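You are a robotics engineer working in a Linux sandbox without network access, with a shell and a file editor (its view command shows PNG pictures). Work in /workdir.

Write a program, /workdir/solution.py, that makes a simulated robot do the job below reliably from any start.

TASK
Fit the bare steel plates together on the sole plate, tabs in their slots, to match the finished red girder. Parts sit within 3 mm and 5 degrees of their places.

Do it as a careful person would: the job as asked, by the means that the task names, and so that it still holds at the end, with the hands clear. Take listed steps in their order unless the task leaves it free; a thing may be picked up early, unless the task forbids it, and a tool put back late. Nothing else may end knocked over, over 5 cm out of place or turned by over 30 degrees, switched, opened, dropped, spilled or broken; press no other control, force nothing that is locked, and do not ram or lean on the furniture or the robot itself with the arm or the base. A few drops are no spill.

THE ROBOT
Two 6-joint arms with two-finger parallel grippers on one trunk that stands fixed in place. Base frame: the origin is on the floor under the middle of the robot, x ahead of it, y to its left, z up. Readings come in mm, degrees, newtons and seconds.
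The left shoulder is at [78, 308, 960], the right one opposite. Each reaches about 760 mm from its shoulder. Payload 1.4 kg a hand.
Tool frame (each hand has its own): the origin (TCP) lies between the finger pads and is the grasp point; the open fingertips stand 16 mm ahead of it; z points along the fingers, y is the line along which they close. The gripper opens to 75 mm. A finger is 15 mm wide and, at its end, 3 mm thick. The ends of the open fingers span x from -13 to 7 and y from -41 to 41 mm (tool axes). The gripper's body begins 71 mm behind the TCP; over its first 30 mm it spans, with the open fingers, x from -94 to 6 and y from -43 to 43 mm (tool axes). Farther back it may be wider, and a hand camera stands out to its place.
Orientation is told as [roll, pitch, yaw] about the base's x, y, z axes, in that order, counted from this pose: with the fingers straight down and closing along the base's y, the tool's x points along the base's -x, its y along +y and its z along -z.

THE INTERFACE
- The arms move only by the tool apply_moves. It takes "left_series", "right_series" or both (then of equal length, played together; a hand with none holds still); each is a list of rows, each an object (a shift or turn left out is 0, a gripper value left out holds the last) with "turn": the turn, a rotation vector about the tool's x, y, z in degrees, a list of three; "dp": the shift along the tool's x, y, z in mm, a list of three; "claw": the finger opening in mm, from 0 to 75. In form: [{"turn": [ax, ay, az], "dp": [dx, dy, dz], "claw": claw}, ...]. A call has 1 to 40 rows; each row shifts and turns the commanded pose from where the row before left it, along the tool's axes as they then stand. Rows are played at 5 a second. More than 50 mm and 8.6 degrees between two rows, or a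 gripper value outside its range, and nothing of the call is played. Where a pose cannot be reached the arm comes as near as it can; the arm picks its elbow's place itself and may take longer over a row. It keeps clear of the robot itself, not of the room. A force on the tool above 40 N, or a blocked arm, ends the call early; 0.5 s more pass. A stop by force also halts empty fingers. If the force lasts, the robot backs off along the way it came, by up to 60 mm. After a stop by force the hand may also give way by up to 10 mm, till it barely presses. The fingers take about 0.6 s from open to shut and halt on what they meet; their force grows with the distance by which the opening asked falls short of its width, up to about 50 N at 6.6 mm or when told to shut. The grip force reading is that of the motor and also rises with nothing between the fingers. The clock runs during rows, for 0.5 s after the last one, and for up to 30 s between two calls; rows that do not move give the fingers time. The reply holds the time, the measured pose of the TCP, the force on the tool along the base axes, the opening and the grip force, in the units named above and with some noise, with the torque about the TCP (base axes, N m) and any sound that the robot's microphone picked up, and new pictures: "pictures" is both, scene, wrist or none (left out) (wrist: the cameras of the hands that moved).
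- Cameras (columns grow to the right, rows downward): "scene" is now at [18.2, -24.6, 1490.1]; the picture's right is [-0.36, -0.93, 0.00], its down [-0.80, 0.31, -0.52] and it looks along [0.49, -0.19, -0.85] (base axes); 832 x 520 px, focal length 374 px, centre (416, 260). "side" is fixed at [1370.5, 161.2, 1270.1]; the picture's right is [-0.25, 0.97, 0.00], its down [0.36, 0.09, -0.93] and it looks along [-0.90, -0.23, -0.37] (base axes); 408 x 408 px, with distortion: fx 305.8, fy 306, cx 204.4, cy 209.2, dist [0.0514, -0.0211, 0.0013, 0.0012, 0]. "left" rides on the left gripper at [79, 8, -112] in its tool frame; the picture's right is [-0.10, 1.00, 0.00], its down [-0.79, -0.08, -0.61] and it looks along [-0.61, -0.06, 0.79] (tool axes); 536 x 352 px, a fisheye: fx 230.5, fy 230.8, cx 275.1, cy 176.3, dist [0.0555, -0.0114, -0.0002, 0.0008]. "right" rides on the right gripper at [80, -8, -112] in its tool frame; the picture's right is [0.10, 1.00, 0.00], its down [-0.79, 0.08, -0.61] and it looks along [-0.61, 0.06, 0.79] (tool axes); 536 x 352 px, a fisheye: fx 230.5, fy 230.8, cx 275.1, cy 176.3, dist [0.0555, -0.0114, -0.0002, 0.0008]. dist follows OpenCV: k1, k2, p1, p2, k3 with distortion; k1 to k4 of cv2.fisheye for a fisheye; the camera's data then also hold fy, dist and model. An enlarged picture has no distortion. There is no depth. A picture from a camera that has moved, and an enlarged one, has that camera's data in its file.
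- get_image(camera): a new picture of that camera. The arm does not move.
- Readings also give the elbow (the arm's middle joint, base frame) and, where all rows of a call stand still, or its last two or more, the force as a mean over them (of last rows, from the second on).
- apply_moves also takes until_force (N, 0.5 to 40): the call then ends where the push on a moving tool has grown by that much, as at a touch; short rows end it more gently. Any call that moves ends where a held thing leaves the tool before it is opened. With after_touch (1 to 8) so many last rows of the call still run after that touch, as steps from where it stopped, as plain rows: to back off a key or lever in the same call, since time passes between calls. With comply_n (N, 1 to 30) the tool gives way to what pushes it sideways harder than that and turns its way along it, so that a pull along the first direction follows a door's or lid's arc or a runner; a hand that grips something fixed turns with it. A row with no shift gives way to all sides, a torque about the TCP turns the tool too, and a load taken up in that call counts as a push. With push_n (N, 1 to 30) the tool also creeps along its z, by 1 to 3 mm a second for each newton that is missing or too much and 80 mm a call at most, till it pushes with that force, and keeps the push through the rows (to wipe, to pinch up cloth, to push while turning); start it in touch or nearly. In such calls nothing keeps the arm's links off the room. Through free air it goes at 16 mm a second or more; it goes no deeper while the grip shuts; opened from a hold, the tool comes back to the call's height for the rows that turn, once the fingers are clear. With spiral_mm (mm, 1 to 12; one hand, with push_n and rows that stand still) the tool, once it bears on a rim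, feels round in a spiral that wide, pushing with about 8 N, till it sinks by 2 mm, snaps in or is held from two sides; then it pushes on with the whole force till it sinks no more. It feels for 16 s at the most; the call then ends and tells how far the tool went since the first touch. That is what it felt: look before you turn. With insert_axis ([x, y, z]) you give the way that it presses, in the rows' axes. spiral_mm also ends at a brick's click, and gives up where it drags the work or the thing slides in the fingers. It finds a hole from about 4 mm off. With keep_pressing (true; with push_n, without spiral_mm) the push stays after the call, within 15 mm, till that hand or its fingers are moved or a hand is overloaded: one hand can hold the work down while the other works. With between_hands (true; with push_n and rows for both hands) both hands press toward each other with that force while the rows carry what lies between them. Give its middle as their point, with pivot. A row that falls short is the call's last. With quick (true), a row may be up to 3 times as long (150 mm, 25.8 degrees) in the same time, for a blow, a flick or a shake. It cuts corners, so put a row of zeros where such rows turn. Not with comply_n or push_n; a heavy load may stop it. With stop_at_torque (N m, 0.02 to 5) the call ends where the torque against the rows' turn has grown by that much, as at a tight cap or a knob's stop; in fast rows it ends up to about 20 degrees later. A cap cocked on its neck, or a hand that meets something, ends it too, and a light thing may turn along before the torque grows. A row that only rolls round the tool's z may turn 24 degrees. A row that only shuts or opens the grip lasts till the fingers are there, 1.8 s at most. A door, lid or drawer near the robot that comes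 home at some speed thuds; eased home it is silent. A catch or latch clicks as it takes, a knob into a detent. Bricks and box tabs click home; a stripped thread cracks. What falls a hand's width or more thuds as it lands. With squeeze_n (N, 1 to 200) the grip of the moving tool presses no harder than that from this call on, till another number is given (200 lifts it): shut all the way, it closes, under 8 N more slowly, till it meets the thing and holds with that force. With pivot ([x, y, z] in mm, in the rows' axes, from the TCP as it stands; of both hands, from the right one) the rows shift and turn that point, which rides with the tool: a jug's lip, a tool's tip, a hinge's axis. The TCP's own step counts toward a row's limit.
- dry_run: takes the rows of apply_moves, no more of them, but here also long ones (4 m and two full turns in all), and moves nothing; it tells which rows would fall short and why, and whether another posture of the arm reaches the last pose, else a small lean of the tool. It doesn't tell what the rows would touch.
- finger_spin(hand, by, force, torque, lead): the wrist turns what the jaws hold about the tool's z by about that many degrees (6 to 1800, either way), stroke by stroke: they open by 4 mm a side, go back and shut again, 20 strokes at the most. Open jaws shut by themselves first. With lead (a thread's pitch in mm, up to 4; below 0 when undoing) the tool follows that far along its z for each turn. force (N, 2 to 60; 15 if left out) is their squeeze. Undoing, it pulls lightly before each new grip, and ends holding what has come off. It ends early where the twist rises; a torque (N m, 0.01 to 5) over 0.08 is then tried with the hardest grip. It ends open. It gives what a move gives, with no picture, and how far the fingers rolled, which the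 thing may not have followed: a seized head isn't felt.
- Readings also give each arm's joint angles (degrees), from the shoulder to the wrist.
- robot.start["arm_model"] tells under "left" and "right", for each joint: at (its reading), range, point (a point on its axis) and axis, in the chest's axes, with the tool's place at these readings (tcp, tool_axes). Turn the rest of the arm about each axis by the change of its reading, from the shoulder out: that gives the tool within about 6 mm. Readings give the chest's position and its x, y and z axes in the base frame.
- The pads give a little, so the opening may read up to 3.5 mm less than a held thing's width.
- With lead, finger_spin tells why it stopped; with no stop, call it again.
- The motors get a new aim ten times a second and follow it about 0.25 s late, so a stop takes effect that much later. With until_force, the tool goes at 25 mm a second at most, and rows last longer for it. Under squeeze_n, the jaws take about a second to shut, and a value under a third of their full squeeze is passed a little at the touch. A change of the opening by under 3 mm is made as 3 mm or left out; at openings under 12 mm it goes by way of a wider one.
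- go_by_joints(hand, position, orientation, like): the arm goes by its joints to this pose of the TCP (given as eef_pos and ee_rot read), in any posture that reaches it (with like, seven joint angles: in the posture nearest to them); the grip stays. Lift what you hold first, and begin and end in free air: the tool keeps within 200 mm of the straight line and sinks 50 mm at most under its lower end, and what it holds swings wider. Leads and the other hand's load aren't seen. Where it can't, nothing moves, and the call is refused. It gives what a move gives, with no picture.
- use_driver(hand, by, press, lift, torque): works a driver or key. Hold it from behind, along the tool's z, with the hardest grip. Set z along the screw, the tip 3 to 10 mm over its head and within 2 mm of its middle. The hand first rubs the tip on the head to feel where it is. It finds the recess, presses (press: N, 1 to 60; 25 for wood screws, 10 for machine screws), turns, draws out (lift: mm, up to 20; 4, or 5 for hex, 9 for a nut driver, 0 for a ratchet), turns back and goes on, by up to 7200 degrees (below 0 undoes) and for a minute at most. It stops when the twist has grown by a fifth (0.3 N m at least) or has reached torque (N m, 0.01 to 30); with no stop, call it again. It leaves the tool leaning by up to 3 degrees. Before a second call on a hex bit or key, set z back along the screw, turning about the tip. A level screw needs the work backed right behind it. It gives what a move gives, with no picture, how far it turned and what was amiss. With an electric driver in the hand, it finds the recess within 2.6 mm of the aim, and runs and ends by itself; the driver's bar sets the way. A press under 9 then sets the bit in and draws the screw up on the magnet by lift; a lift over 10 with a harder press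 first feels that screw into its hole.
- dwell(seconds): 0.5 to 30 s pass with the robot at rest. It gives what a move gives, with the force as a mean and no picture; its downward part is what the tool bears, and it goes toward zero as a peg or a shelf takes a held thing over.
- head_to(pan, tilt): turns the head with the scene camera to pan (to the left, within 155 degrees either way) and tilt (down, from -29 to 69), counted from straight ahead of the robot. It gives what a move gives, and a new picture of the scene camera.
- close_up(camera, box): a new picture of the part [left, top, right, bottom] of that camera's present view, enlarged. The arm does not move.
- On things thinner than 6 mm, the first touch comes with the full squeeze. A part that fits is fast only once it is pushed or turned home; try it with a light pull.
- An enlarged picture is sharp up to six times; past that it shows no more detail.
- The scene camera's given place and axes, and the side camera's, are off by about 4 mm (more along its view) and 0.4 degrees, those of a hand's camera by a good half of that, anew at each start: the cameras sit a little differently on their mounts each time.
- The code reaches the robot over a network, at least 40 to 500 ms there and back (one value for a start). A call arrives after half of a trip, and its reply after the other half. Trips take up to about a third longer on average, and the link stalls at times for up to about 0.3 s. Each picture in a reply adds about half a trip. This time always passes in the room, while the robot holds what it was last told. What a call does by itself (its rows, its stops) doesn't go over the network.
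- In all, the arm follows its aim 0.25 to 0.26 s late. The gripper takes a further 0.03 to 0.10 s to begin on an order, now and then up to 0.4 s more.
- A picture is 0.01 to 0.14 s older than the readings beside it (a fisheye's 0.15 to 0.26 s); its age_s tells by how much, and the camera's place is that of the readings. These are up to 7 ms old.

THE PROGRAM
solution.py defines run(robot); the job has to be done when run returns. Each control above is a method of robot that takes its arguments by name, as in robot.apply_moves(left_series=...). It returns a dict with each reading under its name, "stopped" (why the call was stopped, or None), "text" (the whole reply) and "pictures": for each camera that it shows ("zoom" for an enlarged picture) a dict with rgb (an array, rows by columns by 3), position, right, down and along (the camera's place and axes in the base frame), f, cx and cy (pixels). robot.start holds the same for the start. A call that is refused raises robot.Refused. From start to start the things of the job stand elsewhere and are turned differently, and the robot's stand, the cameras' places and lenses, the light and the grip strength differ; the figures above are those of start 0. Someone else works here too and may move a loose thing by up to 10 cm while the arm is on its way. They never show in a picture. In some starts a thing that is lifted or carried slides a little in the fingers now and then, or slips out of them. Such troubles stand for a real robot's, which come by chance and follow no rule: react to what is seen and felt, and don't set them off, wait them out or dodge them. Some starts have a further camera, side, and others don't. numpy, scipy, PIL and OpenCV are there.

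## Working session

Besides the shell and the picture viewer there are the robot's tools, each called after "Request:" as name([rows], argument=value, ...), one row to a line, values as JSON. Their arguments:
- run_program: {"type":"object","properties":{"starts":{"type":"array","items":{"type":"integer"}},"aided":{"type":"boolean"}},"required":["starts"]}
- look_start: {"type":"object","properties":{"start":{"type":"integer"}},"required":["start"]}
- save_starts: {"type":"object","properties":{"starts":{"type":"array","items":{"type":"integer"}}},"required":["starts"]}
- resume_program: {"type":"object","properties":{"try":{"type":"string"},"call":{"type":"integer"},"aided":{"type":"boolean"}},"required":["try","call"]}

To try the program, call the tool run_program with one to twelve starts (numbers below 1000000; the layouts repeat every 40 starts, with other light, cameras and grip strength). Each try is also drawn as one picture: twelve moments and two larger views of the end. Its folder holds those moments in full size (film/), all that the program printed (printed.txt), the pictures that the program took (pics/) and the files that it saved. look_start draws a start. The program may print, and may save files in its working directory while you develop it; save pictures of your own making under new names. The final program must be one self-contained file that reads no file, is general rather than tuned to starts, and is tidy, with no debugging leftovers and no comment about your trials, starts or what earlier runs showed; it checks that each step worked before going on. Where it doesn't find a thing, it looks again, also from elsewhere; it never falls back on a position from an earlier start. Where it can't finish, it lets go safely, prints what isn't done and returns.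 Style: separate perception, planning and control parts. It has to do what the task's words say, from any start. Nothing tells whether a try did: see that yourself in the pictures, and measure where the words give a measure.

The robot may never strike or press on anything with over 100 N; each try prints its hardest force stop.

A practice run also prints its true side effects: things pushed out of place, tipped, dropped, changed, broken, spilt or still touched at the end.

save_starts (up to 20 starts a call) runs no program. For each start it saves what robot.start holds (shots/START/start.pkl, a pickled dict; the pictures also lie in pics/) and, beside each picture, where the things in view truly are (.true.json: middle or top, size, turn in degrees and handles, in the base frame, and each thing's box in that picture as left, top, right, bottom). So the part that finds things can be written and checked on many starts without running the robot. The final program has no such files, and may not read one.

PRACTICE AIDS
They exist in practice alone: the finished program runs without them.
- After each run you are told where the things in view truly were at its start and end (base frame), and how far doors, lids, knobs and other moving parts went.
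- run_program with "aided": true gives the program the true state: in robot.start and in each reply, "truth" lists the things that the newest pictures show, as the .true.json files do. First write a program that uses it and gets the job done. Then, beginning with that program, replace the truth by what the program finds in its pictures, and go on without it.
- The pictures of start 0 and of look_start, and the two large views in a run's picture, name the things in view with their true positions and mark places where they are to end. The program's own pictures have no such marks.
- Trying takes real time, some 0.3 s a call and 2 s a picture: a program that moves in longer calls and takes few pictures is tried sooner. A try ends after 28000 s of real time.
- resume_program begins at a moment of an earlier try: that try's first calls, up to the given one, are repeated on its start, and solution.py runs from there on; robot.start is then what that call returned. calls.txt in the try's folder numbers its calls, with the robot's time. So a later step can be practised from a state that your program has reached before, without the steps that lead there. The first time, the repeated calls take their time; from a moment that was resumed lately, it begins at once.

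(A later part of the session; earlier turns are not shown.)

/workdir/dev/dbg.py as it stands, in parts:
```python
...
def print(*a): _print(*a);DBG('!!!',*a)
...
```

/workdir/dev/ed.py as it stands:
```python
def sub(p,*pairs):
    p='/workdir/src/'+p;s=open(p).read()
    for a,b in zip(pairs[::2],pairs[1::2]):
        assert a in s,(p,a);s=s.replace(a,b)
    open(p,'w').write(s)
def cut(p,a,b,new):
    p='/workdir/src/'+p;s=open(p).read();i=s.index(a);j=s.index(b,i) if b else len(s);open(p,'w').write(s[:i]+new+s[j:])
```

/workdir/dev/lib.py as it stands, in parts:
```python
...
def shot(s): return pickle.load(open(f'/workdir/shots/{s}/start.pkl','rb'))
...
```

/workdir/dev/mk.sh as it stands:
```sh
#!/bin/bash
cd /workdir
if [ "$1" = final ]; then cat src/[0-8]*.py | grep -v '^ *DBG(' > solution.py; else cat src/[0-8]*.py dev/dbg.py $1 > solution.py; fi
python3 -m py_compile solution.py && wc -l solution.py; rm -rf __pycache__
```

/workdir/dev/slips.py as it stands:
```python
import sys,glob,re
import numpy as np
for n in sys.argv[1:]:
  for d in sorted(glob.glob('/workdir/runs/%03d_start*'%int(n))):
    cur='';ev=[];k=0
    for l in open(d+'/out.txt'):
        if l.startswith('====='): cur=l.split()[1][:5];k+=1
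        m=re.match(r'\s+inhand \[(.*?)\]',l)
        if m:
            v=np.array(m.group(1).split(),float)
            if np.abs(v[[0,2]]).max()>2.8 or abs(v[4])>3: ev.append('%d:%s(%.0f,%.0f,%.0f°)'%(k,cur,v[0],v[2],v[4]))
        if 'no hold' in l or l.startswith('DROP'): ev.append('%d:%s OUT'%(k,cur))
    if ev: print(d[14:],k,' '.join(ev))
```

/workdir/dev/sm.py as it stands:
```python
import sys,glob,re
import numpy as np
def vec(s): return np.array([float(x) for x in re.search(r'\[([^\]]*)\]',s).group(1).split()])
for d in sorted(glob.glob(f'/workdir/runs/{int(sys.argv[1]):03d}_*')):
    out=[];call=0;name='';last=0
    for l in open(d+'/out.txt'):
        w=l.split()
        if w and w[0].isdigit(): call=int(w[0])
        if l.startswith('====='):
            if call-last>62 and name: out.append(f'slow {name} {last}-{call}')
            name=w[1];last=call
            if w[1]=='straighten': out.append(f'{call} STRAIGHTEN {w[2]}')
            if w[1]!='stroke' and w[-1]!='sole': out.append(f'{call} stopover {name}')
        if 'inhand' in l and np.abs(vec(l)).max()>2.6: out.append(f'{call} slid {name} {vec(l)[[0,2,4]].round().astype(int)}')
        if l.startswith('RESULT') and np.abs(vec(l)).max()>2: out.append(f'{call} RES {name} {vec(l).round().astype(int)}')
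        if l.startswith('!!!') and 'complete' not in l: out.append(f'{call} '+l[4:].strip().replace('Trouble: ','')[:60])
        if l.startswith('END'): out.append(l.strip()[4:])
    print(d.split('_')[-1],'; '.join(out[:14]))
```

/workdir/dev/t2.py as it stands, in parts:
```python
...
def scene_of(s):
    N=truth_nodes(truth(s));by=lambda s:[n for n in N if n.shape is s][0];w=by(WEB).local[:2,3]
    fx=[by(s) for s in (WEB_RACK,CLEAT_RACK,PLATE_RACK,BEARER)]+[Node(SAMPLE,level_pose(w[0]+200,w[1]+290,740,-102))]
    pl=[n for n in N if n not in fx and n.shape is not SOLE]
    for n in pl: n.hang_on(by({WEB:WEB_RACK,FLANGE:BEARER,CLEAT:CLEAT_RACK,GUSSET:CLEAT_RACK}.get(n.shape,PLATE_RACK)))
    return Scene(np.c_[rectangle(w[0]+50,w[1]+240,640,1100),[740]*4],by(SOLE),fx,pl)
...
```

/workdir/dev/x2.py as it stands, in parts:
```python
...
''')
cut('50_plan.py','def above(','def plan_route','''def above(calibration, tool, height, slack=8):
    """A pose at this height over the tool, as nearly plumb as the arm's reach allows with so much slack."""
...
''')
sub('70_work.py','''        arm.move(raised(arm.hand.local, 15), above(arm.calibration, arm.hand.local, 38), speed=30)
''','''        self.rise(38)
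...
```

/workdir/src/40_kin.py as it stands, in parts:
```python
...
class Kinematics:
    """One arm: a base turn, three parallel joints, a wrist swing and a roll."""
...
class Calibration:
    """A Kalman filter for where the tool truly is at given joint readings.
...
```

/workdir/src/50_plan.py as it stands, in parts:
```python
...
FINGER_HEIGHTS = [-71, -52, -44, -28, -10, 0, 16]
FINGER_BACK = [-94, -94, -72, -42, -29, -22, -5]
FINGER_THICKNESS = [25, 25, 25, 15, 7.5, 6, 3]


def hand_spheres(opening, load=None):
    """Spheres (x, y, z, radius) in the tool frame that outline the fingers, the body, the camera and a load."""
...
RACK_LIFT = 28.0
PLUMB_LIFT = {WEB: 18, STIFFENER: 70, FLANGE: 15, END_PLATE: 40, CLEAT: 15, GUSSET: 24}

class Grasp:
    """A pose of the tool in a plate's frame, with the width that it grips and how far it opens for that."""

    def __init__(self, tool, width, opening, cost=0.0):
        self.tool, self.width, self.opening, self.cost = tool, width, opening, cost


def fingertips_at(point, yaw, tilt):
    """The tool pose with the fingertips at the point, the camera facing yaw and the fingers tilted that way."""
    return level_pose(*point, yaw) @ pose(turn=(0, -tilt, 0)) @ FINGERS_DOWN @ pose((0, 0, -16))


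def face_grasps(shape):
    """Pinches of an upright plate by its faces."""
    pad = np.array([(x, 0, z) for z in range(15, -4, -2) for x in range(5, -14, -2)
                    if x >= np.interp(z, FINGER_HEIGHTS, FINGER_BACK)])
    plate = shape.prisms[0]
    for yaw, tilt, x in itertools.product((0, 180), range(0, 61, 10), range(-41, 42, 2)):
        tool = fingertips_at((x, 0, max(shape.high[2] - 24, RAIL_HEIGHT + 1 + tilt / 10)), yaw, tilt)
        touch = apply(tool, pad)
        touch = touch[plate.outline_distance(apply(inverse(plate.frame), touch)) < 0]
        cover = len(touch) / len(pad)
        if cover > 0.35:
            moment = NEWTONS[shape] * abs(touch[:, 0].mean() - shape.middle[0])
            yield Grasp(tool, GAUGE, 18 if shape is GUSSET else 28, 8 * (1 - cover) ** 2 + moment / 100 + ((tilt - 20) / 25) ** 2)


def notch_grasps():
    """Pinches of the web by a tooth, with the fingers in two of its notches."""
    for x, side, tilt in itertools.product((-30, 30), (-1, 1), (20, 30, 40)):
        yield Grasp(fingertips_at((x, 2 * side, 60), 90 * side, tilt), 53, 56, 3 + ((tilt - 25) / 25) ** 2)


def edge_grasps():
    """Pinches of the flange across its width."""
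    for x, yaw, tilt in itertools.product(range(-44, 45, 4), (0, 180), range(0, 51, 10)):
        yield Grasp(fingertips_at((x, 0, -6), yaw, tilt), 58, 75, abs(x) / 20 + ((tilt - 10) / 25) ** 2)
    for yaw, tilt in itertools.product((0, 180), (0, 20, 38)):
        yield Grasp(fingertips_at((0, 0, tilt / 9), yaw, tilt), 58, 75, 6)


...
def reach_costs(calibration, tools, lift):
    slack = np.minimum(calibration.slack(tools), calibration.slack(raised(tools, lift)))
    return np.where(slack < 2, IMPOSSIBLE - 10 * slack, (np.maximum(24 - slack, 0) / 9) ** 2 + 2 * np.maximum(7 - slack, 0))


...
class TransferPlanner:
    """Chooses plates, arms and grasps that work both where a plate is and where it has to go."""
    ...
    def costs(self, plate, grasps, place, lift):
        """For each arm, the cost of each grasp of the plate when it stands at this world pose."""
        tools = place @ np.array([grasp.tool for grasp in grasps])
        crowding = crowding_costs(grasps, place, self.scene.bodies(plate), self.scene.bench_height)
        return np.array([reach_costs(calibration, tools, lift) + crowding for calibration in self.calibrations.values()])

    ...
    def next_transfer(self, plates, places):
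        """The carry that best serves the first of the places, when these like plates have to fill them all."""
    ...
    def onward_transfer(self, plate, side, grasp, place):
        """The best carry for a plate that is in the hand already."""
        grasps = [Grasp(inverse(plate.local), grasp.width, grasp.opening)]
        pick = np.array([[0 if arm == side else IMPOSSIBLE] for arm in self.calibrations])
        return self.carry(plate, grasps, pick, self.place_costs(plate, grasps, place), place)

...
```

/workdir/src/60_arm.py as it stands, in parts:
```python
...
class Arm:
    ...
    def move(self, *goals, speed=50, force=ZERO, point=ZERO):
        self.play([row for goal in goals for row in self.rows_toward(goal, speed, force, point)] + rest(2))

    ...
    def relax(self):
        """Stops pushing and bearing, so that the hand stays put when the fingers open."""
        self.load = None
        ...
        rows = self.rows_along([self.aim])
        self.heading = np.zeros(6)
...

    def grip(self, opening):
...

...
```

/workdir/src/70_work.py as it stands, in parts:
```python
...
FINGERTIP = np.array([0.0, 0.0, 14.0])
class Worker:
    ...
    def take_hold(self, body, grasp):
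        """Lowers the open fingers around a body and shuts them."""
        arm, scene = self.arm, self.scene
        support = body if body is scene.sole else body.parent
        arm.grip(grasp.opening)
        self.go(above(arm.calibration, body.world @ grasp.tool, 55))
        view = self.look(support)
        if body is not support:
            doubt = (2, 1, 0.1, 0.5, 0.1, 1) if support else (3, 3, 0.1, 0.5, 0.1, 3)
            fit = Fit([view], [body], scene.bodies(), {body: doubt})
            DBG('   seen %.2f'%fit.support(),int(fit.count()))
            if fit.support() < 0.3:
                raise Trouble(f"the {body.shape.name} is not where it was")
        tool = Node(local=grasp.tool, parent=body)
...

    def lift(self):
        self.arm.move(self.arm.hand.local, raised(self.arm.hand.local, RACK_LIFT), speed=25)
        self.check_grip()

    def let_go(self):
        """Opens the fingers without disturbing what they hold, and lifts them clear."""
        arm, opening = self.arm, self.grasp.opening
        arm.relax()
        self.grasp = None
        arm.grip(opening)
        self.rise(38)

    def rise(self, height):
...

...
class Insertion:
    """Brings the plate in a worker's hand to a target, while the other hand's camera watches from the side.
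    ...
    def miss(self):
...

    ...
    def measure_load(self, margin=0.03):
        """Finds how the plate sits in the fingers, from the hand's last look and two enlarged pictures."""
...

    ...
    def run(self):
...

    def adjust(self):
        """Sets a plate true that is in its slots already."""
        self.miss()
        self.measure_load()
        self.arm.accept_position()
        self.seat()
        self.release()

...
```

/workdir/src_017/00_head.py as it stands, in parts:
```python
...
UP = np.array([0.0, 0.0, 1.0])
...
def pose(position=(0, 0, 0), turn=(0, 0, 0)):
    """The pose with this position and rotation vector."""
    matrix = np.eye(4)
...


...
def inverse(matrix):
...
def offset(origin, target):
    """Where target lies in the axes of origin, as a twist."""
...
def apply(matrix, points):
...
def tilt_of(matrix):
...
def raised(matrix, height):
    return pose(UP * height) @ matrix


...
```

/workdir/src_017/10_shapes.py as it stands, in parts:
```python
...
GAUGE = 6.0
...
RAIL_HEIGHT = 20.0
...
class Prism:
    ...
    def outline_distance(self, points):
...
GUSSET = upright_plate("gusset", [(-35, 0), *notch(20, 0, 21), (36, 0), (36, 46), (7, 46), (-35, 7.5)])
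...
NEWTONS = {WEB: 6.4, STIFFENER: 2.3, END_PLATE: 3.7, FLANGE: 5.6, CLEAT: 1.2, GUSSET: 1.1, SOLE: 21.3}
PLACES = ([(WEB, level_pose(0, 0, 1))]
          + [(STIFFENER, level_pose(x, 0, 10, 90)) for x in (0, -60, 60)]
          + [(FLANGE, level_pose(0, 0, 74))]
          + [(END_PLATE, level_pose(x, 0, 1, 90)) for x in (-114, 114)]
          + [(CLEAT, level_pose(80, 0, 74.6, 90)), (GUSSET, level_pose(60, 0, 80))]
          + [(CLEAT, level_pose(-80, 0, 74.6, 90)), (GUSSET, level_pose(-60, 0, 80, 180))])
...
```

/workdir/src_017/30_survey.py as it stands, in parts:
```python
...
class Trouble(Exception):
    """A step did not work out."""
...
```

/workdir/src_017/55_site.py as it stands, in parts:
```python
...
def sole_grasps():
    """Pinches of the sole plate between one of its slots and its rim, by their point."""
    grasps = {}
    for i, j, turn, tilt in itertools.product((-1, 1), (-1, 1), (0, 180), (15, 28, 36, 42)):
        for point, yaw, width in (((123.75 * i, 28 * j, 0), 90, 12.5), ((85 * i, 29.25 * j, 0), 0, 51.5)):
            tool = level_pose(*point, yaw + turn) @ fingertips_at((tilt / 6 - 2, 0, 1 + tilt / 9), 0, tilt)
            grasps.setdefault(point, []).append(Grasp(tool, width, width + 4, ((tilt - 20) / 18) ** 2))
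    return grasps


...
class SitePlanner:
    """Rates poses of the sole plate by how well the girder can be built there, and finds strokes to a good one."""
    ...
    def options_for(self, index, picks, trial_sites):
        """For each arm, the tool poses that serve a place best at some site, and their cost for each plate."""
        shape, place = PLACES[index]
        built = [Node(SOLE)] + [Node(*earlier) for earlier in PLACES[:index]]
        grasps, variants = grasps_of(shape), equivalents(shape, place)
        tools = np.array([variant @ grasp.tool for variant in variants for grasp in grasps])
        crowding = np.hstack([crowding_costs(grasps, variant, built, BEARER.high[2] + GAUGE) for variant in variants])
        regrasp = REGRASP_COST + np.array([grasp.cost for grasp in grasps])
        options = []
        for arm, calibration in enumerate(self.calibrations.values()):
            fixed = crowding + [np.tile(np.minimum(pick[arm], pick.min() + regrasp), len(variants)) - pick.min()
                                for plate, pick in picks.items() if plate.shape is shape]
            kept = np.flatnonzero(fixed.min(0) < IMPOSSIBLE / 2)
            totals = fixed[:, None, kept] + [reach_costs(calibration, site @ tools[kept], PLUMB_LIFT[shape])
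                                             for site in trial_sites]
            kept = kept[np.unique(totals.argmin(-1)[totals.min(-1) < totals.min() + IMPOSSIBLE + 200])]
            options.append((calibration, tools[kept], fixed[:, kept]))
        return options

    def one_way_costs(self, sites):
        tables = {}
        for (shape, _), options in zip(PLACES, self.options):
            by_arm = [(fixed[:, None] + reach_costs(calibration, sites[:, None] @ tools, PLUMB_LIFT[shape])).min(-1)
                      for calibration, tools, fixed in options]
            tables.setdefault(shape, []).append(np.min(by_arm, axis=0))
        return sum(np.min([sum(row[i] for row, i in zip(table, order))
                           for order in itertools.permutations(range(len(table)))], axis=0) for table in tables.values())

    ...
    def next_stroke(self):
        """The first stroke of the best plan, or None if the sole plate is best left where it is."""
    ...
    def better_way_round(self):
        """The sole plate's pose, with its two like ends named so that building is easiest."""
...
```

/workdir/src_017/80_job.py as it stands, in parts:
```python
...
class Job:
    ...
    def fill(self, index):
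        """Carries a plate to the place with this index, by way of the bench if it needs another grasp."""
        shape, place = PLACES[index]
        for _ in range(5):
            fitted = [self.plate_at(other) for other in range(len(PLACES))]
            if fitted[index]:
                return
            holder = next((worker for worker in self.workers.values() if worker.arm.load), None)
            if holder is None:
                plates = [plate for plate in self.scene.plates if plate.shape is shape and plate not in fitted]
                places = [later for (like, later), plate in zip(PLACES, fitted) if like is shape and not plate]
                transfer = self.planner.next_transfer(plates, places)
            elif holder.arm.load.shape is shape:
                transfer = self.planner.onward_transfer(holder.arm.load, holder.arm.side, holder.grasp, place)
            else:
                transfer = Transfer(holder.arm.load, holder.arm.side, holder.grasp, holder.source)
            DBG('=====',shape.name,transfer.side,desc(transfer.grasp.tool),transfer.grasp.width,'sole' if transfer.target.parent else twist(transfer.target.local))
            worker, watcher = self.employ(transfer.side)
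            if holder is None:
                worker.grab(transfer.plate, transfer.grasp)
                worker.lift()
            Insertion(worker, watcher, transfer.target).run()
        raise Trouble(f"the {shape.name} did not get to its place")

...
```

```bash
cd /workdir && cp -r src src_018 && cd dev && python3 - <<'E'
from ed import *
sub('00_head.py','''    return pose(UP * height) @ matrix
''','''    result = np.array(matrix)
    result[..., 2, 3] += height
    return result
''')
cut('50_plan.py','class Grasp:','def fingertips_at','''class Grasp:
    """A pose of the tool in a plate's frame, with the width that it grips and how far it opens for that.

    depth is how far the fingers reach down beside the plate.
    """

    def __init__(self, tool, width, opening, depth, cost=0.0):
        self.tool, self.width, self.opening, self.depth, self.cost = tool, width, opening, depth, cost


''')
cut('50_plan.py','def face_grasps','def notch_grasps','''def pad_touch(shape, tool):
    """The points of a finger's pad that lie on an upright plate's face."""
    touch, plate = apply(tool, PAD), shape.prisms[0]
    return touch[plate.outline_distance(apply(inverse(plate.frame), touch)) < 0]


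def face_grasps(shape):
    """Pinches of an upright plate by its faces."""
    top, opening = shape.high[2], 18 if shape is GUSSET else 28
    for yaw, tilt, x in itertools.product((0, 180), range(0, 61, 10), range(-41, 42, 2)):
        for depth in {min(reach, top - RAIL_HEIGHT - 1 - tilt / 10) for reach in (24, 40)}:
            tool = fingertips_at((x, 0, top - depth), yaw, tilt)
            touch = pad_touch(shape, tool)
            cover = len(touch) / len(PAD)
            if cover > 0.35:
                moment = NEWTONS[shape] * abs(touch[:, 0].mean() - shape.middle[0])
                yield Grasp(tool, GAUGE, opening, depth,
                            8 * (1 - cover) ** 2 + moment / 100 + ((tilt - 20) / 25) ** 2 + (40 - depth) / 16)


''')
sub('50_plan.py','''FINGER_THICKNESS = [25, 25, 25, 15, 7.5, 6, 3]
''','''FINGER_THICKNESS = [25, 25, 25, 15, 7.5, 6, 3]
PAD = np.array([(x, 0, z) for z in range(15, -4, -2) for x in range(5, -14, -2)
                if x >= np.interp(z, FINGER_HEIGHTS, FINGER_BACK)])
''','53, 56, 3 +','53, 56, 18, 3 +','58, 75, abs(x)','58, 75, 12, abs(x)','58, 75, 6)','58, 75, 6, 6)',
'''        return np.array([reach_costs(calibration, tools, lift) + crowding for''','''        lifts = [max(lift, grasp.depth - 4) for grasp in grasps]
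        return np.array([reach_costs(calibration, tools, lifts) + crowding for''',
'grasp.width, grasp.opening)]\n        pick','grasp.width, grasp.opening, grasp.depth)]\n        pick')
sub('55_site.py','width + 4, ((tilt','width + 4, 8, ((tilt',
'''        options = []
''','''        lifts = np.tile([max(PLUMB_LIFT[shape], grasp.depth - 4) for grasp in grasps], len(variants))
        options = []
''','site @ tools[kept], PLUMB_LIFT[shape])','site @ tools[kept], lifts[kept])',
'(calibration, tools[kept], fixed[:, kept])','(calibration, tools[kept], lifts[kept], fixed[:, kept])',
'sites[:, None] @ tools, PLUMB_LIFT[shape])','sites[:, None] @ tools, lifts)','for calibration, tools, fixed in options','for calibration, tools, lifts, fixed in options')
sub('70_work.py','body.world @ grasp.tool, 55)','body.world @ grasp.tool, max(55, grasp.depth + 22))',
'''        arm, opening = self.arm, self.grasp.opening
        arm.relax()
        self.grasp = None
        arm.grip(opening)
        self.rise(38)
''','''        arm, grasp = self.arm, self.grasp
        arm.relax()
        self.grasp = None
        arm.grip(grasp.opening)
        self.rise(max(38, grasp.depth + 12))
''','''    def adjust(self):''','''    def take_out(self):
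        """Lifts the plate out of the target, and puts it back if it has slid far in the fingers by then."""
        arm, grasp = self.arm, self.worker.grasp
        arm.move(arm.hand.local, raised(arm.hand.local, RACK_LIFT), speed=25)
        self.miss()
        self.measure_load()
        if offset(grasp.tool, inverse(self.plate.local))[2] < 12 - max(grasp.depth, 20):
            self.run()
            raise Trouble(f"the {self.plate.shape.name} slid in the fingers")

    def adjust(self):''')
cut('70_work.py','    def lift(self):','    def let_go','')
sub('80_job.py','worker.lift()','Insertion(worker, watcher, worker.source).take_out()')
E
cat > t4.py <<'E'
from t2 import *
for s in map(int,sys.argv[1:]):
    t=time.time()
    sc=scene_of(s);st=shot(s);pl=TransferPlanner(sc,{h:Calibration(Kinematics(st,h)) for h in ('left','right')})
    sp=SitePlanner(pl)
    for k in range(7):
        S=sp.next_stroke()
        if S is None: break
        sc.sole.local=S.path[-1]
    sc.sole.local=sp.better_way_round()
    print('%d:%d/%.0f %.0fs'%(s,k,sp.costs(sc.sole.local[None])[0],time.time()-t),end=' ')
    done=[]
    for i,(shape,place) in enumerate(PLACES):
        for _ in range(3):
            T=pl.next_transfer([p for p in sc.plates if p.shape is shape and p not in done],[b for a,b in PLACES[i:] if a is shape])
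            print('%s%d/%.0f%s'%(shape.name[0],T.grasp.depth,180-tilt_of(T.grasp.tool),'' if T.target.parent else '*'),end=' ')
            T.plate.parent,T.plate.local=T.target.parent,T.target.local
            if T.target.parent: break
        done.append(T.plate)
    print()
E
(python3 t4.py 20 22 23 > /tmp/a.txt &  python3 t4.py 1 12 36; wait; cat /tmp/a.txt)
```

```text
MB 125
1:0/14 37s w40/20 s40/10 s40/10 s40/20 f12/10 e40/0 e40/40 c34/20 g22/30 c33/30 g22/30 
12:1/20 39s w18/30 s37/50 s38/40 s40/20 f12/10 e40/40 e40/40 c34/20 g23/20 c34/20 g22/30 
36:0/15 39s w40/20 s39/30 s40/20 s40/20 f12/10 e40/40 e40/40 c34/20 g22/30 c34/20 g22/30 
MB 125
20:1/31 38s w18/30 s39/30 s38/40 s40/20 f12/30 e40/50 e40/40 c31/50 g20/50 c34/20 g25/0 
22:1/18 36s w40/20 s40/20 s39/30 s40/10 f12/10 e40/40 e40/40 c33/30 g21/40 c34/20 g24/0 
23:2/24 45s w18/30 s38/40 s39/30 s40/20 f12/10 e40/40 e40/40 c34/20 g24/0 c34/20 g22/30 
```

```bash
cd /workdir/dev && python3 - <<'E'
from ed import *
sub('70_work.py','''        if offset(grasp.tool, inverse(self.plate.local))[2] < 12 - max(grasp.depth, 20):''',
'''        if np.linalg.norm(apply(self.plate.local @ grasp.tool, FINGERTIP) - FINGERTIP) > max(grasp.depth - 14, 11):''')
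E
bash mk.sh
```

```text
2279 solution.py
```

Request:
run_program(starts=[20,22,23,41,52,25,26,27,29,31])

```text
start 20: the program ran to its end; ended at 631 s after 361 calls; force stops 0; side effects: none; picture: runs/019_start20/film.png
truly, at the start (base frame, mm): sole plate middle [596.0, -11.0, 745.0], turned 114.0 degrees; slotted web middle [650.0, -290.0, 787.0], turned -90.0 degrees; stiffener middle [550.0, 350.0, 780.0], turned 0.0 degrees; stiffener middle [550.0, 300.0, 780.0], turned 0.0 degrees; stiffener middle [550.0, 200.0, 780.0], turned 0.0 degrees; girder end plate middle [550.0, 400.0, 793.0], turned 0.0 degrees; girder end plate middle [550.0, 250.0, 793.0], turned 0.0 degrees; flange plate middle [435.0, 20.0, 765.0], turned -90.0 degrees; purlin cleat middle [500.0, -265.0, 777.0], turned 0.0 degrees; purlin cleat middle [500.0, -315.0, 777.0], turned 0.0 degrees; slotted gusset middle [500.0, -215.0, 771.0], turned 0.0 degrees; slotted gusset middle [500.0, -365.0, 771.0], turned 0.0 degrees
truly, at the end (base frame, mm): sole plate middle [544.0, -27.0, 745.0], turned 86.0 degrees; slotted web middle [543.0, -27.0, 780.0], turned -94.0 degrees; stiffener middle [539.0, -87.0, 782.0], turned -4.0 degrees; stiffener middle [547.0, 33.0, 782.0], turned -4.0 degrees; stiffener middle [543.0, -27.0, 782.0], turned -4.0 degrees; girder end plate middle [551.0, 87.0, 786.0], turned -4.0 degrees; girder end plate middle [536.0, -141.0, 786.0], turned -4.0 degrees; flange plate middle [543.0, -27.0, 817.0], turned -94.0 degrees; purlin cleat middle [500.0, -265.0, 777.0], turned 0.0 degrees; purlin cleat middle [470.0, -315.0, 777.0], turned 1.0 degrees; slotted gusset middle [500.0, -215.0, 771.0], turned 0.0 degrees; slotted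 gusset middle [500.0, -365.0, 771.0], turned 0.0 degrees
Trouble: stopped in row 6 (right hand): the held thing left the tool; the commanded pose is now the measured one.
Trouble: the cleat is not to be found.
Trouble: the cleat is not to be found.
Trouble: the cleat is not to be found.
Trouble: the cleat is not to be found.
Stopping: a step failed too often.
Not properly fitted: cleat, gusset, cleat, gusset.

start 22: the program ran to its end; ended at 813 s after 427 calls; force stops 0; side effects: none; picture: runs/019_start22/film.png
truly, at the start (base frame, mm): sole plate middle [498.0, 3.0, 745.0], turned -65.0 degrees; slotted web middle [550.0, -290.0, 787.0], turned -90.0 degrees; stiffener middle [450.0, 350.0, 780.0], turned 0.0 degrees; stiffener middle [450.0, 300.0, 780.0], turned 0.0 degrees; stiffener middle [450.0, 200.0, 780.0], turned 0.0 degrees; girder end plate middle [450.0, 400.0, 793.0], turned 0.0 degrees; girder end plate middle [450.0, 250.0, 793.0], turned 0.0 degrees; flange plate middle [345.0, 23.0, 765.0], turned -90.0 degrees; purlin cleat middle [400.0, -265.0, 777.0], turned 0.0 degrees; purlin cleat middle [400.0, -315.0, 777.0], turned 0.0 degrees; slotted gusset middle [400.0, -215.0, 771.0], turned 0.0 degrees; slotted gusset middle [400.0, -365.0, 771.0], turned 0.0 degrees
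truly, at the end (base frame, mm): sole plate middle [481.0, 21.0, 745.0], turned -76.0 degrees; slotted web middle [481.0, 20.0, 780.0], turned -76.0 degrees; stiffener middle [481.0, 20.0, 782.0], turned 13.0 degrees; stiffener middle [495.0, -38.0, 782.0], turned 13.0 degrees; stiffener middle [467.0, 79.0, 782.0], turned 14.0 degrees; girder end plate middle [454.0, 131.0, 786.0], turned 14.0 degrees; girder end plate middle [508.0, -90.0, 786.0], turned 14.0 degrees; flange plate middle [481.0, 20.0, 817.0], turned -76.0 degrees; purlin cleat middle [462.0, 98.0, 843.0], turned 13.0 degrees; purlin cleat middle [499.0, -58.0, 843.0], turned 14.0 degrees; slotted gusset middle [467.0, 78.0, 843.0], turned 103.0 degrees; slotted gusset middle [495.0, -39.0, 843.0], turned -77.0 degrees
The girder is complete.

start 23: the program ran to its end; ended at 889 s after 506 calls; force stops 0; side effects: none; picture: runs/019_start23/film.png
truly, at the start (base frame, mm): sole plate middle [568.0, -207.0, 745.0], turned 173.0 degrees; slotted web middle [600.0, -440.0, 787.0], turned -90.0 degrees; stiffener middle [500.0, 200.0, 780.0], turned 0.0 degrees; stiffener middle [500.0, 150.0, 780.0], turned 0.0 degrees; stiffener middle [500.0, 50.0, 780.0], turned 0.0 degrees; girder end plate middle [500.0, 250.0, 793.0], turned 0.0 degrees; girder end plate middle [500.0, 100.0, 793.0], turned 0.0 degrees; flange plate middle [385.0, -130.0, 765.0], turned -90.0 degrees; purlin cleat middle [450.0, -415.0, 777.0], turned 0.0 degrees; purlin cleat middle [450.0, -465.0, 777.0], turned 0.0 degrees; slotted gusset middle [450.0, -365.0, 771.0], turned 0.0 degrees; slotted gusset middle [450.0, -515.0, 771.0], turned 0.0 degrees
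truly, at the end (base frame, mm): sole plate middle [497.0, -138.0, 745.0], turned 84.0 degrees; slotted web middle [496.0, -139.0, 780.0], turned -96.0 degrees; stiffener middle [503.0, -79.0, 782.0], turned -6.0 degrees; stiffener middle [496.0, -139.0, 782.0], turned -6.0 degrees; stiffener middle [490.0, -198.0, 782.0], turned -6.0 degrees; girder end plate middle [509.0, -25.0, 786.0], turned -6.0 degrees; girder end plate middle [484.0, -252.0, 786.0], turned -6.0 degrees; flange plate middle [496.0, -139.0, 817.0], turned -96.0 degrees; purlin cleat middle [488.0, -218.0, 843.0], turned -6.0 degrees; purlin cleat middle [505.0, -59.0, 843.0], turned -6.0 degrees; slotted gusset middle [490.0, -199.0, 843.0], turned -97.0 degrees; slotted gusset middle [502.0, -79.0, 843.0], turned 83.0 degrees
The girder is complete.

start 41: the program ran to its end; ended at 807 s after 437 calls; force stops 0; side effects: none; picture: runs/019_start41/film.png
truly, at the start (base frame, mm): sole plate middle [406.0, 31.0, 745.0], turned 90.0 degrees; slotted web middle [500.0, -240.0, 787.0], turned -90.0 degrees; stiffener middle [400.0, 400.0, 780.0], turned 0.0 degrees; stiffener middle [400.0, 350.0, 780.0], turned 0.0 degrees; stiffener middle [400.0, 250.0, 780.0], turned 0.0 degrees; girder end plate middle [400.0, 450.0, 793.0], turned 0.0 degrees; girder end plate middle [400.0, 300.0, 793.0], turned 0.0 degrees; flange plate middle [285.0, 70.0, 765.0], turned -90.0 degrees; purlin cleat middle [350.0, -215.0, 777.0], turned 0.0 degrees; purlin cleat middle [350.0, -265.0, 777.0], turned 0.0 degrees; slotted gusset middle [350.0, -165.0, 771.0], turned 0.0 degrees; slotted gusset middle [350.0, -315.0, 771.0], turned 0.0 degrees
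truly, at the end (base frame, mm): sole plate middle [406.0, 31.0, 745.0], turned 90.0 degrees; slotted web middle [406.0, 31.0, 780.0], turned 90.0 degrees; stiffener middle [406.0, 91.0, 782.0], turned 1.0 degrees; stiffener middle [406.0, -29.0, 782.0], turned 0.0 degrees; stiffener middle [406.0, 31.0, 782.0], turned 0.0 degrees; girder end plate middle [406.0, -83.0, 786.0], turned 0.0 degrees; girder end plate middle [406.0, 145.0, 786.0], turned 0.0 degrees; flange plate middle [406.0, 31.0, 817.0], turned -90.0 degrees; purlin cleat middle [405.0, 110.0, 843.0], turned 0.0 degrees; purlin cleat middle [406.0, -49.0, 843.0], turned 0.0 degrees; slotted gusset middle [406.0, -30.0, 843.0], turned -90.0 degrees; slotted gusset middle [405.0, 91.0, 843.0], turned 90.0 degrees
The girder is complete.

start 52: the program ran to its end; ended at 845 s after 449 calls; force stops 0; side effects: none; picture: runs/019_start52/film.png
truly, at the start (base frame, mm): sole plate middle [564.0, -148.0, 745.0], turned -52.0 degrees; slotted web middle [600.0, -440.0, 787.0], turned -90.0 degrees; stiffener middle [500.0, 200.0, 780.0], turned 0.0 degrees; stiffener middle [500.0, 150.0, 780.0], turned 0.0 degrees; stiffener middle [500.0, 50.0, 780.0], turned 0.0 degrees; girder end plate middle [500.0, 250.0, 793.0], turned 0.0 degrees; girder end plate middle [500.0, 100.0, 793.0], turned 0.0 degrees; flange plate middle [384.0, -136.0, 765.0], turned -94.0 degrees; purlin cleat middle [450.0, -415.0, 777.0], turned 0.0 degrees; purlin cleat middle [450.0, -465.0, 777.0], turned 0.0 degrees; slotted gusset middle [450.0, -365.0, 771.0], turned 0.0 degrees; slotted gusset middle [450.0, -515.0, 771.0], turned 0.0 degrees
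truly, at the end (base frame, mm): sole plate middle [522.0, -149.0, 745.0], turned -74.0 degrees; slotted web middle [521.0, -150.0, 780.0], turned -74.0 degrees; stiffener middle [505.0, -92.0, 782.0], turned 16.0 degrees; stiffener middle [537.0, -207.0, 782.0], turned 16.0 degrees; stiffener middle [521.0, -150.0, 782.0], turned 16.0 degrees; girder end plate middle [490.0, -39.0, 786.0], turned 16.0 degrees; girder end plate middle [553.0, -259.0, 786.0], turned 15.0 degrees; flange plate middle [521.0, -149.0, 817.0], turned -74.0 degrees; purlin cleat middle [499.0, -72.0, 843.0], turned 16.0 degrees; purlin cleat middle [542.0, -227.0, 843.0], turned 16.0 degrees; slotted gusset middle [505.0, -92.0, 843.0], turned 106.0 degrees; slotted gusset middle [537.0, -208.0, 843.0], turned -74.0 degrees
The girder is complete.

start 25: the program ran to its end; ended at 1055 s after 569 calls; force stops 0; side effects: none; picture: runs/019_start25/film.png
truly, at the start (base frame, mm): sole plate middle [531.0, 146.0, 745.0], turned -94.0 degrees; slotted web middle [500.0, -340.0, 787.0], turned -90.0 degrees; stiffener middle [400.0, 300.0, 780.0], turned 0.0 degrees; stiffener middle [400.0, 250.0, 780.0], turned 0.0 degrees; stiffener middle [400.0, 150.0, 780.0], turned 0.0 degrees; girder end plate middle [400.0, 350.0, 793.0], turned 0.0 degrees; girder end plate middle [400.0, 200.0, 793.0], turned 0.0 degrees; flange plate middle [290.0, -34.0, 765.0], turned -92.0 degrees; purlin cleat middle [350.0, -315.0, 777.0], turned 0.0 degrees; purlin cleat middle [350.0, -365.0, 777.0], turned 0.0 degrees; slotted gusset middle [351.0, -265.0, 771.0], turned 0.0 degrees; slotted gusset middle [351.0, -415.0, 771.0], turned 0.0 degrees; finished girder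 middle [700.0, -50.0, 806.0], turned -102.0 degrees
truly, at the end (base frame, mm): sole plate middle [500.0, -16.0, 745.0], turned -91.0 degrees; slotted web middle [500.0, -16.0, 780.0], turned -91.0 degrees; stiffener middle [500.0, 44.0, 782.0], turned -1.0 degrees; stiffener middle [499.0, -76.0, 782.0], turned -1.0 degrees; stiffener middle [500.0, -16.0, 782.0], turned -1.0 degrees; girder end plate middle [501.0, 98.0, 786.0], turned -1.0 degrees; girder end plate middle [500.0, -130.0, 786.0], turned -1.0 degrees; flange plate middle [500.0, -16.0, 817.0], turned -90.0 degrees; purlin cleat middle [499.0, -96.0, 843.0], turned 0.0 degrees; purlin cleat middle [501.0, 63.0, 843.0], turned 0.0 degrees; slotted gusset middle [501.0, 43.0, 843.0], turned 89.0 degrees; slotted gusset middle [500.0, -76.0, 843.0], turned -92.0 degrees
Trouble: stopped in row 14 (left hand): the arm was blocked; the commanded pose is now the measured one.
Trouble: the fingers do not get around the sole plate.
Trouble: stopped in row 16 (left hand): the arm was blocked; the commanded pose is now the measured one.
Trouble: stopped in row 8 (right hand): the held thing left the tool; the commanded pose is now the measured one.
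The girder is complete.

start 26: the program ran to its end; ended at 795 s after 411 calls; force stops 0; side effects: none; picture: runs/019_start26/film.png
truly, at the start (base frame, mm): sole plate middle [500.0, -50.0, 745.0], turned -93.0 degrees; slotted web middle [600.0, -340.0, 787.0], turned -90.0 degrees; stiffener middle [500.0, 300.0, 780.0], turned 0.0 degrees; stiffener middle [500.0, 250.0, 780.0], turned 0.0 degrees; stiffener middle [500.0, 150.0, 780.0], turned 0.0 degrees; girder end plate middle [500.0, 350.0, 793.0], turned 0.0 degrees; girder end plate middle [500.0, 200.0, 793.0], turned 0.0 degrees; flange plate middle [385.0, -30.0, 765.0], turned -90.0 degrees; purlin cleat middle [450.0, -315.0, 777.0], turned 0.0 degrees; purlin cleat middle [450.0, -365.0, 777.0], turned 0.0 degrees; slotted gusset middle [450.0, -265.0, 771.0], turned 0.0 degrees; slotted gusset middle [450.0, -415.0, 771.0], turned 0.0 degrees
truly, at the end (base frame, mm): sole plate middle [500.0, -50.0, 745.0], turned -93.0 degrees; slotted web middle [499.0, -50.0, 780.0], turned -93.0 degrees; stiffener middle [499.0, -50.0, 782.0], turned -3.0 degrees; stiffener middle [501.0, 10.0, 782.0], turned -3.0 degrees; stiffener middle [496.0, -110.0, 782.0], turned -3.0 degrees; girder end plate middle [495.0, -164.0, 786.0], turned -3.0 degrees; girder end plate middle [504.0, 64.0, 786.0], turned -2.0 degrees; flange plate middle [499.0, -50.0, 817.0], turned -92.0 degrees; purlin cleat middle [495.0, -130.0, 843.0], turned -2.0 degrees; purlin cleat middle [502.0, 30.0, 843.0], turned -2.0 degrees; slotted gusset middle [501.0, 10.0, 843.0], turned 88.0 degrees; slotted gusset middle [496.0, -110.0, 843.0], turned -93.0 degrees
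The girder is complete.

start 27: the program ran to its end; ended at 848 s after 492 calls; force stops 0; side effects: none; picture: runs/019_start27/film.png
truly, at the start (base frame, mm): sole plate middle [576.0, 36.0, 745.0], turned -104.0 degrees; slotted web middle [600.0, -290.0, 787.0], turned -90.0 degrees; stiffener middle [500.0, 350.0, 780.0], turned 0.0 degrees; stiffener middle [500.0, 300.0, 780.0], turned 0.0 degrees; stiffener middle [500.0, 200.0, 780.0], turned 0.0 degrees; girder end plate middle [500.0, 400.0, 793.0], turned 0.0 degrees; girder end plate middle [500.0, 250.0, 793.0], turned 0.0 degrees; flange plate middle [387.0, 24.0, 765.0], turned -95.0 degrees; purlin cleat middle [450.0, -265.0, 777.0], turned 0.0 degrees; purlin cleat middle [450.0, -315.0, 777.0], turned 0.0 degrees; slotted gusset middle [451.0, -215.0, 771.0], turned 0.0 degrees; slotted gusset middle [451.0, -365.0, 771.0], turned 0.0 degrees
truly, at the end (base frame, mm): sole plate middle [488.0, -25.0, 745.0], turned -90.0 degrees; slotted web middle [489.0, -25.0, 780.0], turned -90.0 degrees; stiffener middle [488.0, 36.0, 782.0], turned 0.0 degrees; stiffener middle [489.0, -84.0, 782.0], turned 0.0 degrees; stiffener middle [488.0, -24.0, 782.0], turned 0.0 degrees; girder end plate middle [488.0, 90.0, 786.0], turned 0.0 degrees; girder end plate middle [488.0, -138.0, 786.0], turned 0.0 degrees; flange plate middle [488.0, -24.0, 817.0], turned -90.0 degrees; purlin cleat middle [488.0, -105.0, 843.0], turned 0.0 degrees; purlin cleat middle [488.0, 55.0, 843.0], turned 0.0 degrees; slotted gusset middle [487.0, 35.0, 843.0], turned 90.0 degrees; slotted gusset middle [489.0, -86.0, 843.0], turned -90.0 degrees
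Trouble: stopped in row 5 (left hand): the held thing left the tool; the commanded pose is now the measured one.
The girder is complete.

start 29: the program ran to its end; ended at 642 s after 302 calls; force stops 0; side effects: none; picture: runs/019_start29/film.png
truly, at the start (base frame, mm): sole plate middle [530.0, -90.0, 745.0], turned -66.0 degrees; slotted web middle [550.0, -390.0, 787.0], turned -90.0 degrees; stiffener middle [450.0, 250.0, 780.0], turned 0.0 degrees; stiffener middle [450.0, 200.0, 780.0], turned 0.0 degrees; stiffener middle [450.0, 100.0, 780.0], turned 0.0 degrees; girder end plate middle [450.0, 300.0, 793.0], turned 0.0 degrees; girder end plate middle [450.0, 150.0, 793.0], turned 0.0 degrees; flange plate middle [336.0, -80.0, 765.0], turned -88.0 degrees; purlin cleat middle [400.0, -365.0, 777.0], turned 0.0 degrees; purlin cleat middle [400.0, -415.0, 777.0], turned 0.0 degrees; slotted gusset middle [400.0, -315.0, 771.0], turned 0.0 degrees; slotted gusset middle [400.0, -465.0, 771.0], turned 0.0 degrees
truly, at the end (base frame, mm): sole plate middle [502.0, -113.0, 745.0], turned -84.0 degrees; slotted web middle [501.0, -114.0, 780.0], turned 96.0 degrees; stiffener middle [501.0, -113.0, 782.0], turned 6.0 degrees; stiffener middle [494.0, -54.0, 782.0], turned 6.0 degrees; stiffener middle [508.0, -173.0, 782.0], turned 6.0 degrees; girder end plate middle [450.0, 300.0, 793.0], turned 0.0 degrees; girder end plate middle [527.0, -249.0, 785.0], turned 9.0 degrees; flange plate middle [502.0, -114.0, 817.0], turned -83.0 degrees; purlin cleat middle [400.0, -365.0, 777.0], turned 0.0 degrees; purlin cleat middle [400.0, -415.0, 777.0], turned 0.0 degrees; slotted gusset middle [400.0, -315.0, 771.0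], turned 0.0 degrees; slotted gusset middle [400.0, -465.0, 771.0], turned 0.0 degrees
Trouble: stopped in row 30 (right hand): the held thing left the tool; the commanded pose is now the measured one.
Trouble: the end plate is not to be found.
Trouble: the end plate is not to be found.
Trouble: the end plate is not to be found.
Trouble: the end plate is not to be found.
Stopping: a step failed too often.
Not properly fitted: end plate, end plate, cleat, gusset, cleat, gusset.

start 31: the program ran to its end; ended at 965 s after 446 calls; force stops 0; side effects: none; picture: runs/019_start31/film.png
truly, at the start (base frame, mm): sole plate middle [489.0, 8.0, 745.0], turned 61.0 degrees; slotted web middle [500.0, -290.0, 787.0], turned -90.0 degrees; stiffener middle [400.0, 350.0, 780.0], turned 0.0 degrees; stiffener middle [400.0, 300.0, 780.0], turned 0.0 degrees; stiffener middle [400.0, 200.0, 780.0], turned 0.0 degrees; girder end plate middle [400.0, 400.0, 793.0], turned 0.0 degrees; girder end plate middle [400.0, 250.0, 793.0], turned 0.0 degrees; flange plate middle [285.0, 20.0, 765.0], turned -90.0 degrees; purlin cleat middle [350.0, -265.0, 777.0], turned 0.0 degrees; purlin cleat middle [350.0, -315.0, 777.0], turned 0.0 degrees; slotted gusset middle [350.0, -215.0, 771.0], turned 0.0 degrees; slotted gusset middle [350.0, -365.0, 771.0], turned 0.0 degrees; finished girder middle [700.0, 0.0, 806.0], turned -102.0 degrees; sample sign middle [739.0, 250.0, 777.0], turned -90.0 degrees
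truly, at the end (base frame, mm): sole plate middle [466.0, -2.0, 745.0], turned 76.0 degrees; slotted web middle [466.0, -2.0, 780.0], turned 76.0 degrees; stiffener middle [480.0, 56.0, 782.0], turned -14.0 degrees; stiffener middle [451.0, -60.0, 782.0], turned -14.0 degrees; stiffener middle [466.0, -2.0, 782.0], turned -14.0 degrees; girder end plate middle [438.0, -113.0, 786.0], turned -14.0 degrees; girder end plate middle [493.0, 108.0, 786.0], turned -14.0 degrees; flange plate middle [466.0, -2.0, 817.0], turned -104.0 degrees; purlin cleat middle [485.0, 75.0, 843.0], turned -14.0 degrees; purlin cleat middle [446.0, -80.0, 843.0], turned -14.0 degrees; slotted gusset middle [451.0, -60.0, 843.0], turned -104.0 degrees; slotted gusset middle [480.0, 56.0, 843.0], turned 76.0 degrees
The girder is complete.
```

```bash
cd /workdir; cp -r src src_019; python3 dev/slips.py 19; python3 dev/sm.py 19 | cut -c1-420; for s in 20 25 27 29; do echo == $s; grep -n -B7 'left the tool' runs/019_start$s/out.txt | grep -v '!!! Tr' | grep -v look | sed -E 's/ +/ /g; s/\[ /[/g; s/ \]/]/g; s/\. / /g' | cut -c1-150; done
```

```text
019_start20 9 8:end(-6,-3,5°) 9:cleat(-8,-17,1°)
019_start22 12 4:stiff(-1,-3,3°) 8:end(-5,-3,4°)
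019_start23 14 11:cleat(-2,-3,4°)
019_start26 11 3:stiff(-9,-19,2°)
019_start27 14 6:stiff(-2,-2,4°)
019_start52 12 4:stiff(-4,-3,4°)
start20 287 slid end [-6 -3  5]; 315 slid cleat [ -8 -17   1]; 316 stopped in row 6 (right hand): the held thing left the tool;; 321 the cleat is not to be found.; 321 the cleat is not to be found.; 321 the cleat is not to be found.; 321 the cleat is not to be found.; 321 Stopping: a step failed too often.; 321 Not properly fitted: cleat, gusset, cleat, gusset.; real 1260 cpu 185 MB 298
start22 133 slid stiffener [-1 -3  3]; 270 slid end [-5 -3  4]; 306 slid cleat [-1 -2  3]; real 1639 cpu 225 MB 271
start23 359 slid cleat [-2 -3  4]; real 1768 cpu 220 MB 305
start25 33 stopped in row 14 (left hand): the arm was blocked; the comm; 90 the fingers do not get around the sole plate.; 112 stopped in row 16 (left hand): the arm was blocked; the comm; 417 stopped in row 8 (right hand): the held thing left the tool;; real 2005 cpu 326 MB 305
start26 107 slid stiffener [ -9 -19   2]; real 1595 cpu 229 MB 282
start27 195 slid stiffener [-2 -2  4]; 233 stopped in row 5 (left hand): the held thing left the tool; ; real 1690 cpu 242 MB 285
start29 253 stopped in row 30 (right hand): the held thing left the tool; 258 the end plate is not to be found.; 258 the end plate is not to be found.; 258 the end plate is not to be found.; 258 the end plate is not to be found.; 258 Stopping: a step failed too often.; 258 Not properly fitted: end plate, end plate, cleat, gusset, cl; real 1180 cpu 163 MB 287
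start31 real 1733 cpu 210 MB 291
start41 413 slid gusset [-1 -3  2]; real 1670 cpu 222 MB 285
start52 138 slid stiffener [-4 -3  4]; real 1671 cpu 210 MB 271
== 20
535-315 watch [58, 164, 100, 210] [-3.5 1.6 1.5 0.2 0.3 0.1] 0.57 1440
536- inhand [-7.5 -0.1 -17.3 -0.3 1.1 -0.5] [[0.45, 0.14], [0.54, 0.59]]
537:316 r [470.9 -315.6 870.4 -0.3 -41.7 0.2] err [-67.2 -14 -27.5 -3.7 -1.7 5.4] F [0.9, 0.3, -1.2] w 0.0 stopped in row 6 (right hand): the held thi
== 25
849-411 r [330.7 -365.5 824.1 0.2 -40.1 -0.3] err [-0.1 1.4 -0.1 0.2 -0.1 0.] F [-0.8, -0.6, 1.0] w 27.7 
851-413 r [331.8 -366.7 793.4 -0.3 -40.1 0.1] err [0.5 0.2 -0.3 -0.3 -0.1 0.4] F [-0.3, 0.4, 1.2] w 27.7 
853-415 r [332.7 -366.8 793.2 -0.3 -40 -0.] err [0.6 0.2 -0.7 -0.3 -0.1 0.3] F [-0.3, 0.2, 1.5] w 5.8 
855- grasp dev [-0.5 0 0.3 0.1 0 -0.]
856:417 r [338.8 -367.3 827.4 -0.7 -41.5 0.6] err [6 -0.2 5.9 -0.4 -1.5 0.5] F [-0.5, 1.1, -1.0] w 0.0 stopped in row 8 (right hand): the held thing l
== 27
390- grasp dev [-1.4 0.2 0.8 -0.1 0.3 -0.3]
391-229 l [394.5 48.5 800.5 -0.3 -20 -94.8] err [1.4 0.6 -0.4 0.1 -0.3 -0.1] F [1.5, -1.3, -6.1] w 57.9 
393- miss [-0.1 -0.4 25.5 0.1 0.2 -0.1]
394-232 watch [407, 113, 486, 173] [-2.3 -1 -1.7 -0 0.4 -0.] 0.54 423
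395- inhand [-0.2 -0.2 0.2 -0 0.2 0.1] [[0.71, 0.65, 0.66]]
396:233 l [398.1 44.8 876.2 2.4 -21.8 -95.5] err [-93.6 44.2 17.9 2.6 -2.2 -6.2] F [-1.1, 1.1, -0.5] w 0.0 stopped in row 5 (left hand): the held thin
== 29
427- grasp dev [0.9 -0.3 -0.3 0.7 0.2 -0.6]
428-249 r [393.1 153.1 839 0 -40.3 0.3] err [0.2 -1 -1.6 -0.4 -0.1 0.1] F [0.4, -0.6, -3.6] w 5.8 
430- miss [-0.8 -1 24.6 -0.4 0.1 -0.1]
431-252 watch [141, 105, 215, 198] [1.3 -4 -2.6 -0.7 0.1 -0.4] 0.46 1253
432- inhand [1.4 0.3 -0.7 -0.8 0.1 0.7] [[0.54, 0.6, 0.73]]
433:253 r [485.3 -254.2 872.4 0.4 -46.2 6.] err [22.9 1.4 30.7 0.6 -5.9 -0.7] F [0.3, 0.6, 1.5] w 0.0 stopped in row 30 (right hand): the held thing l
```

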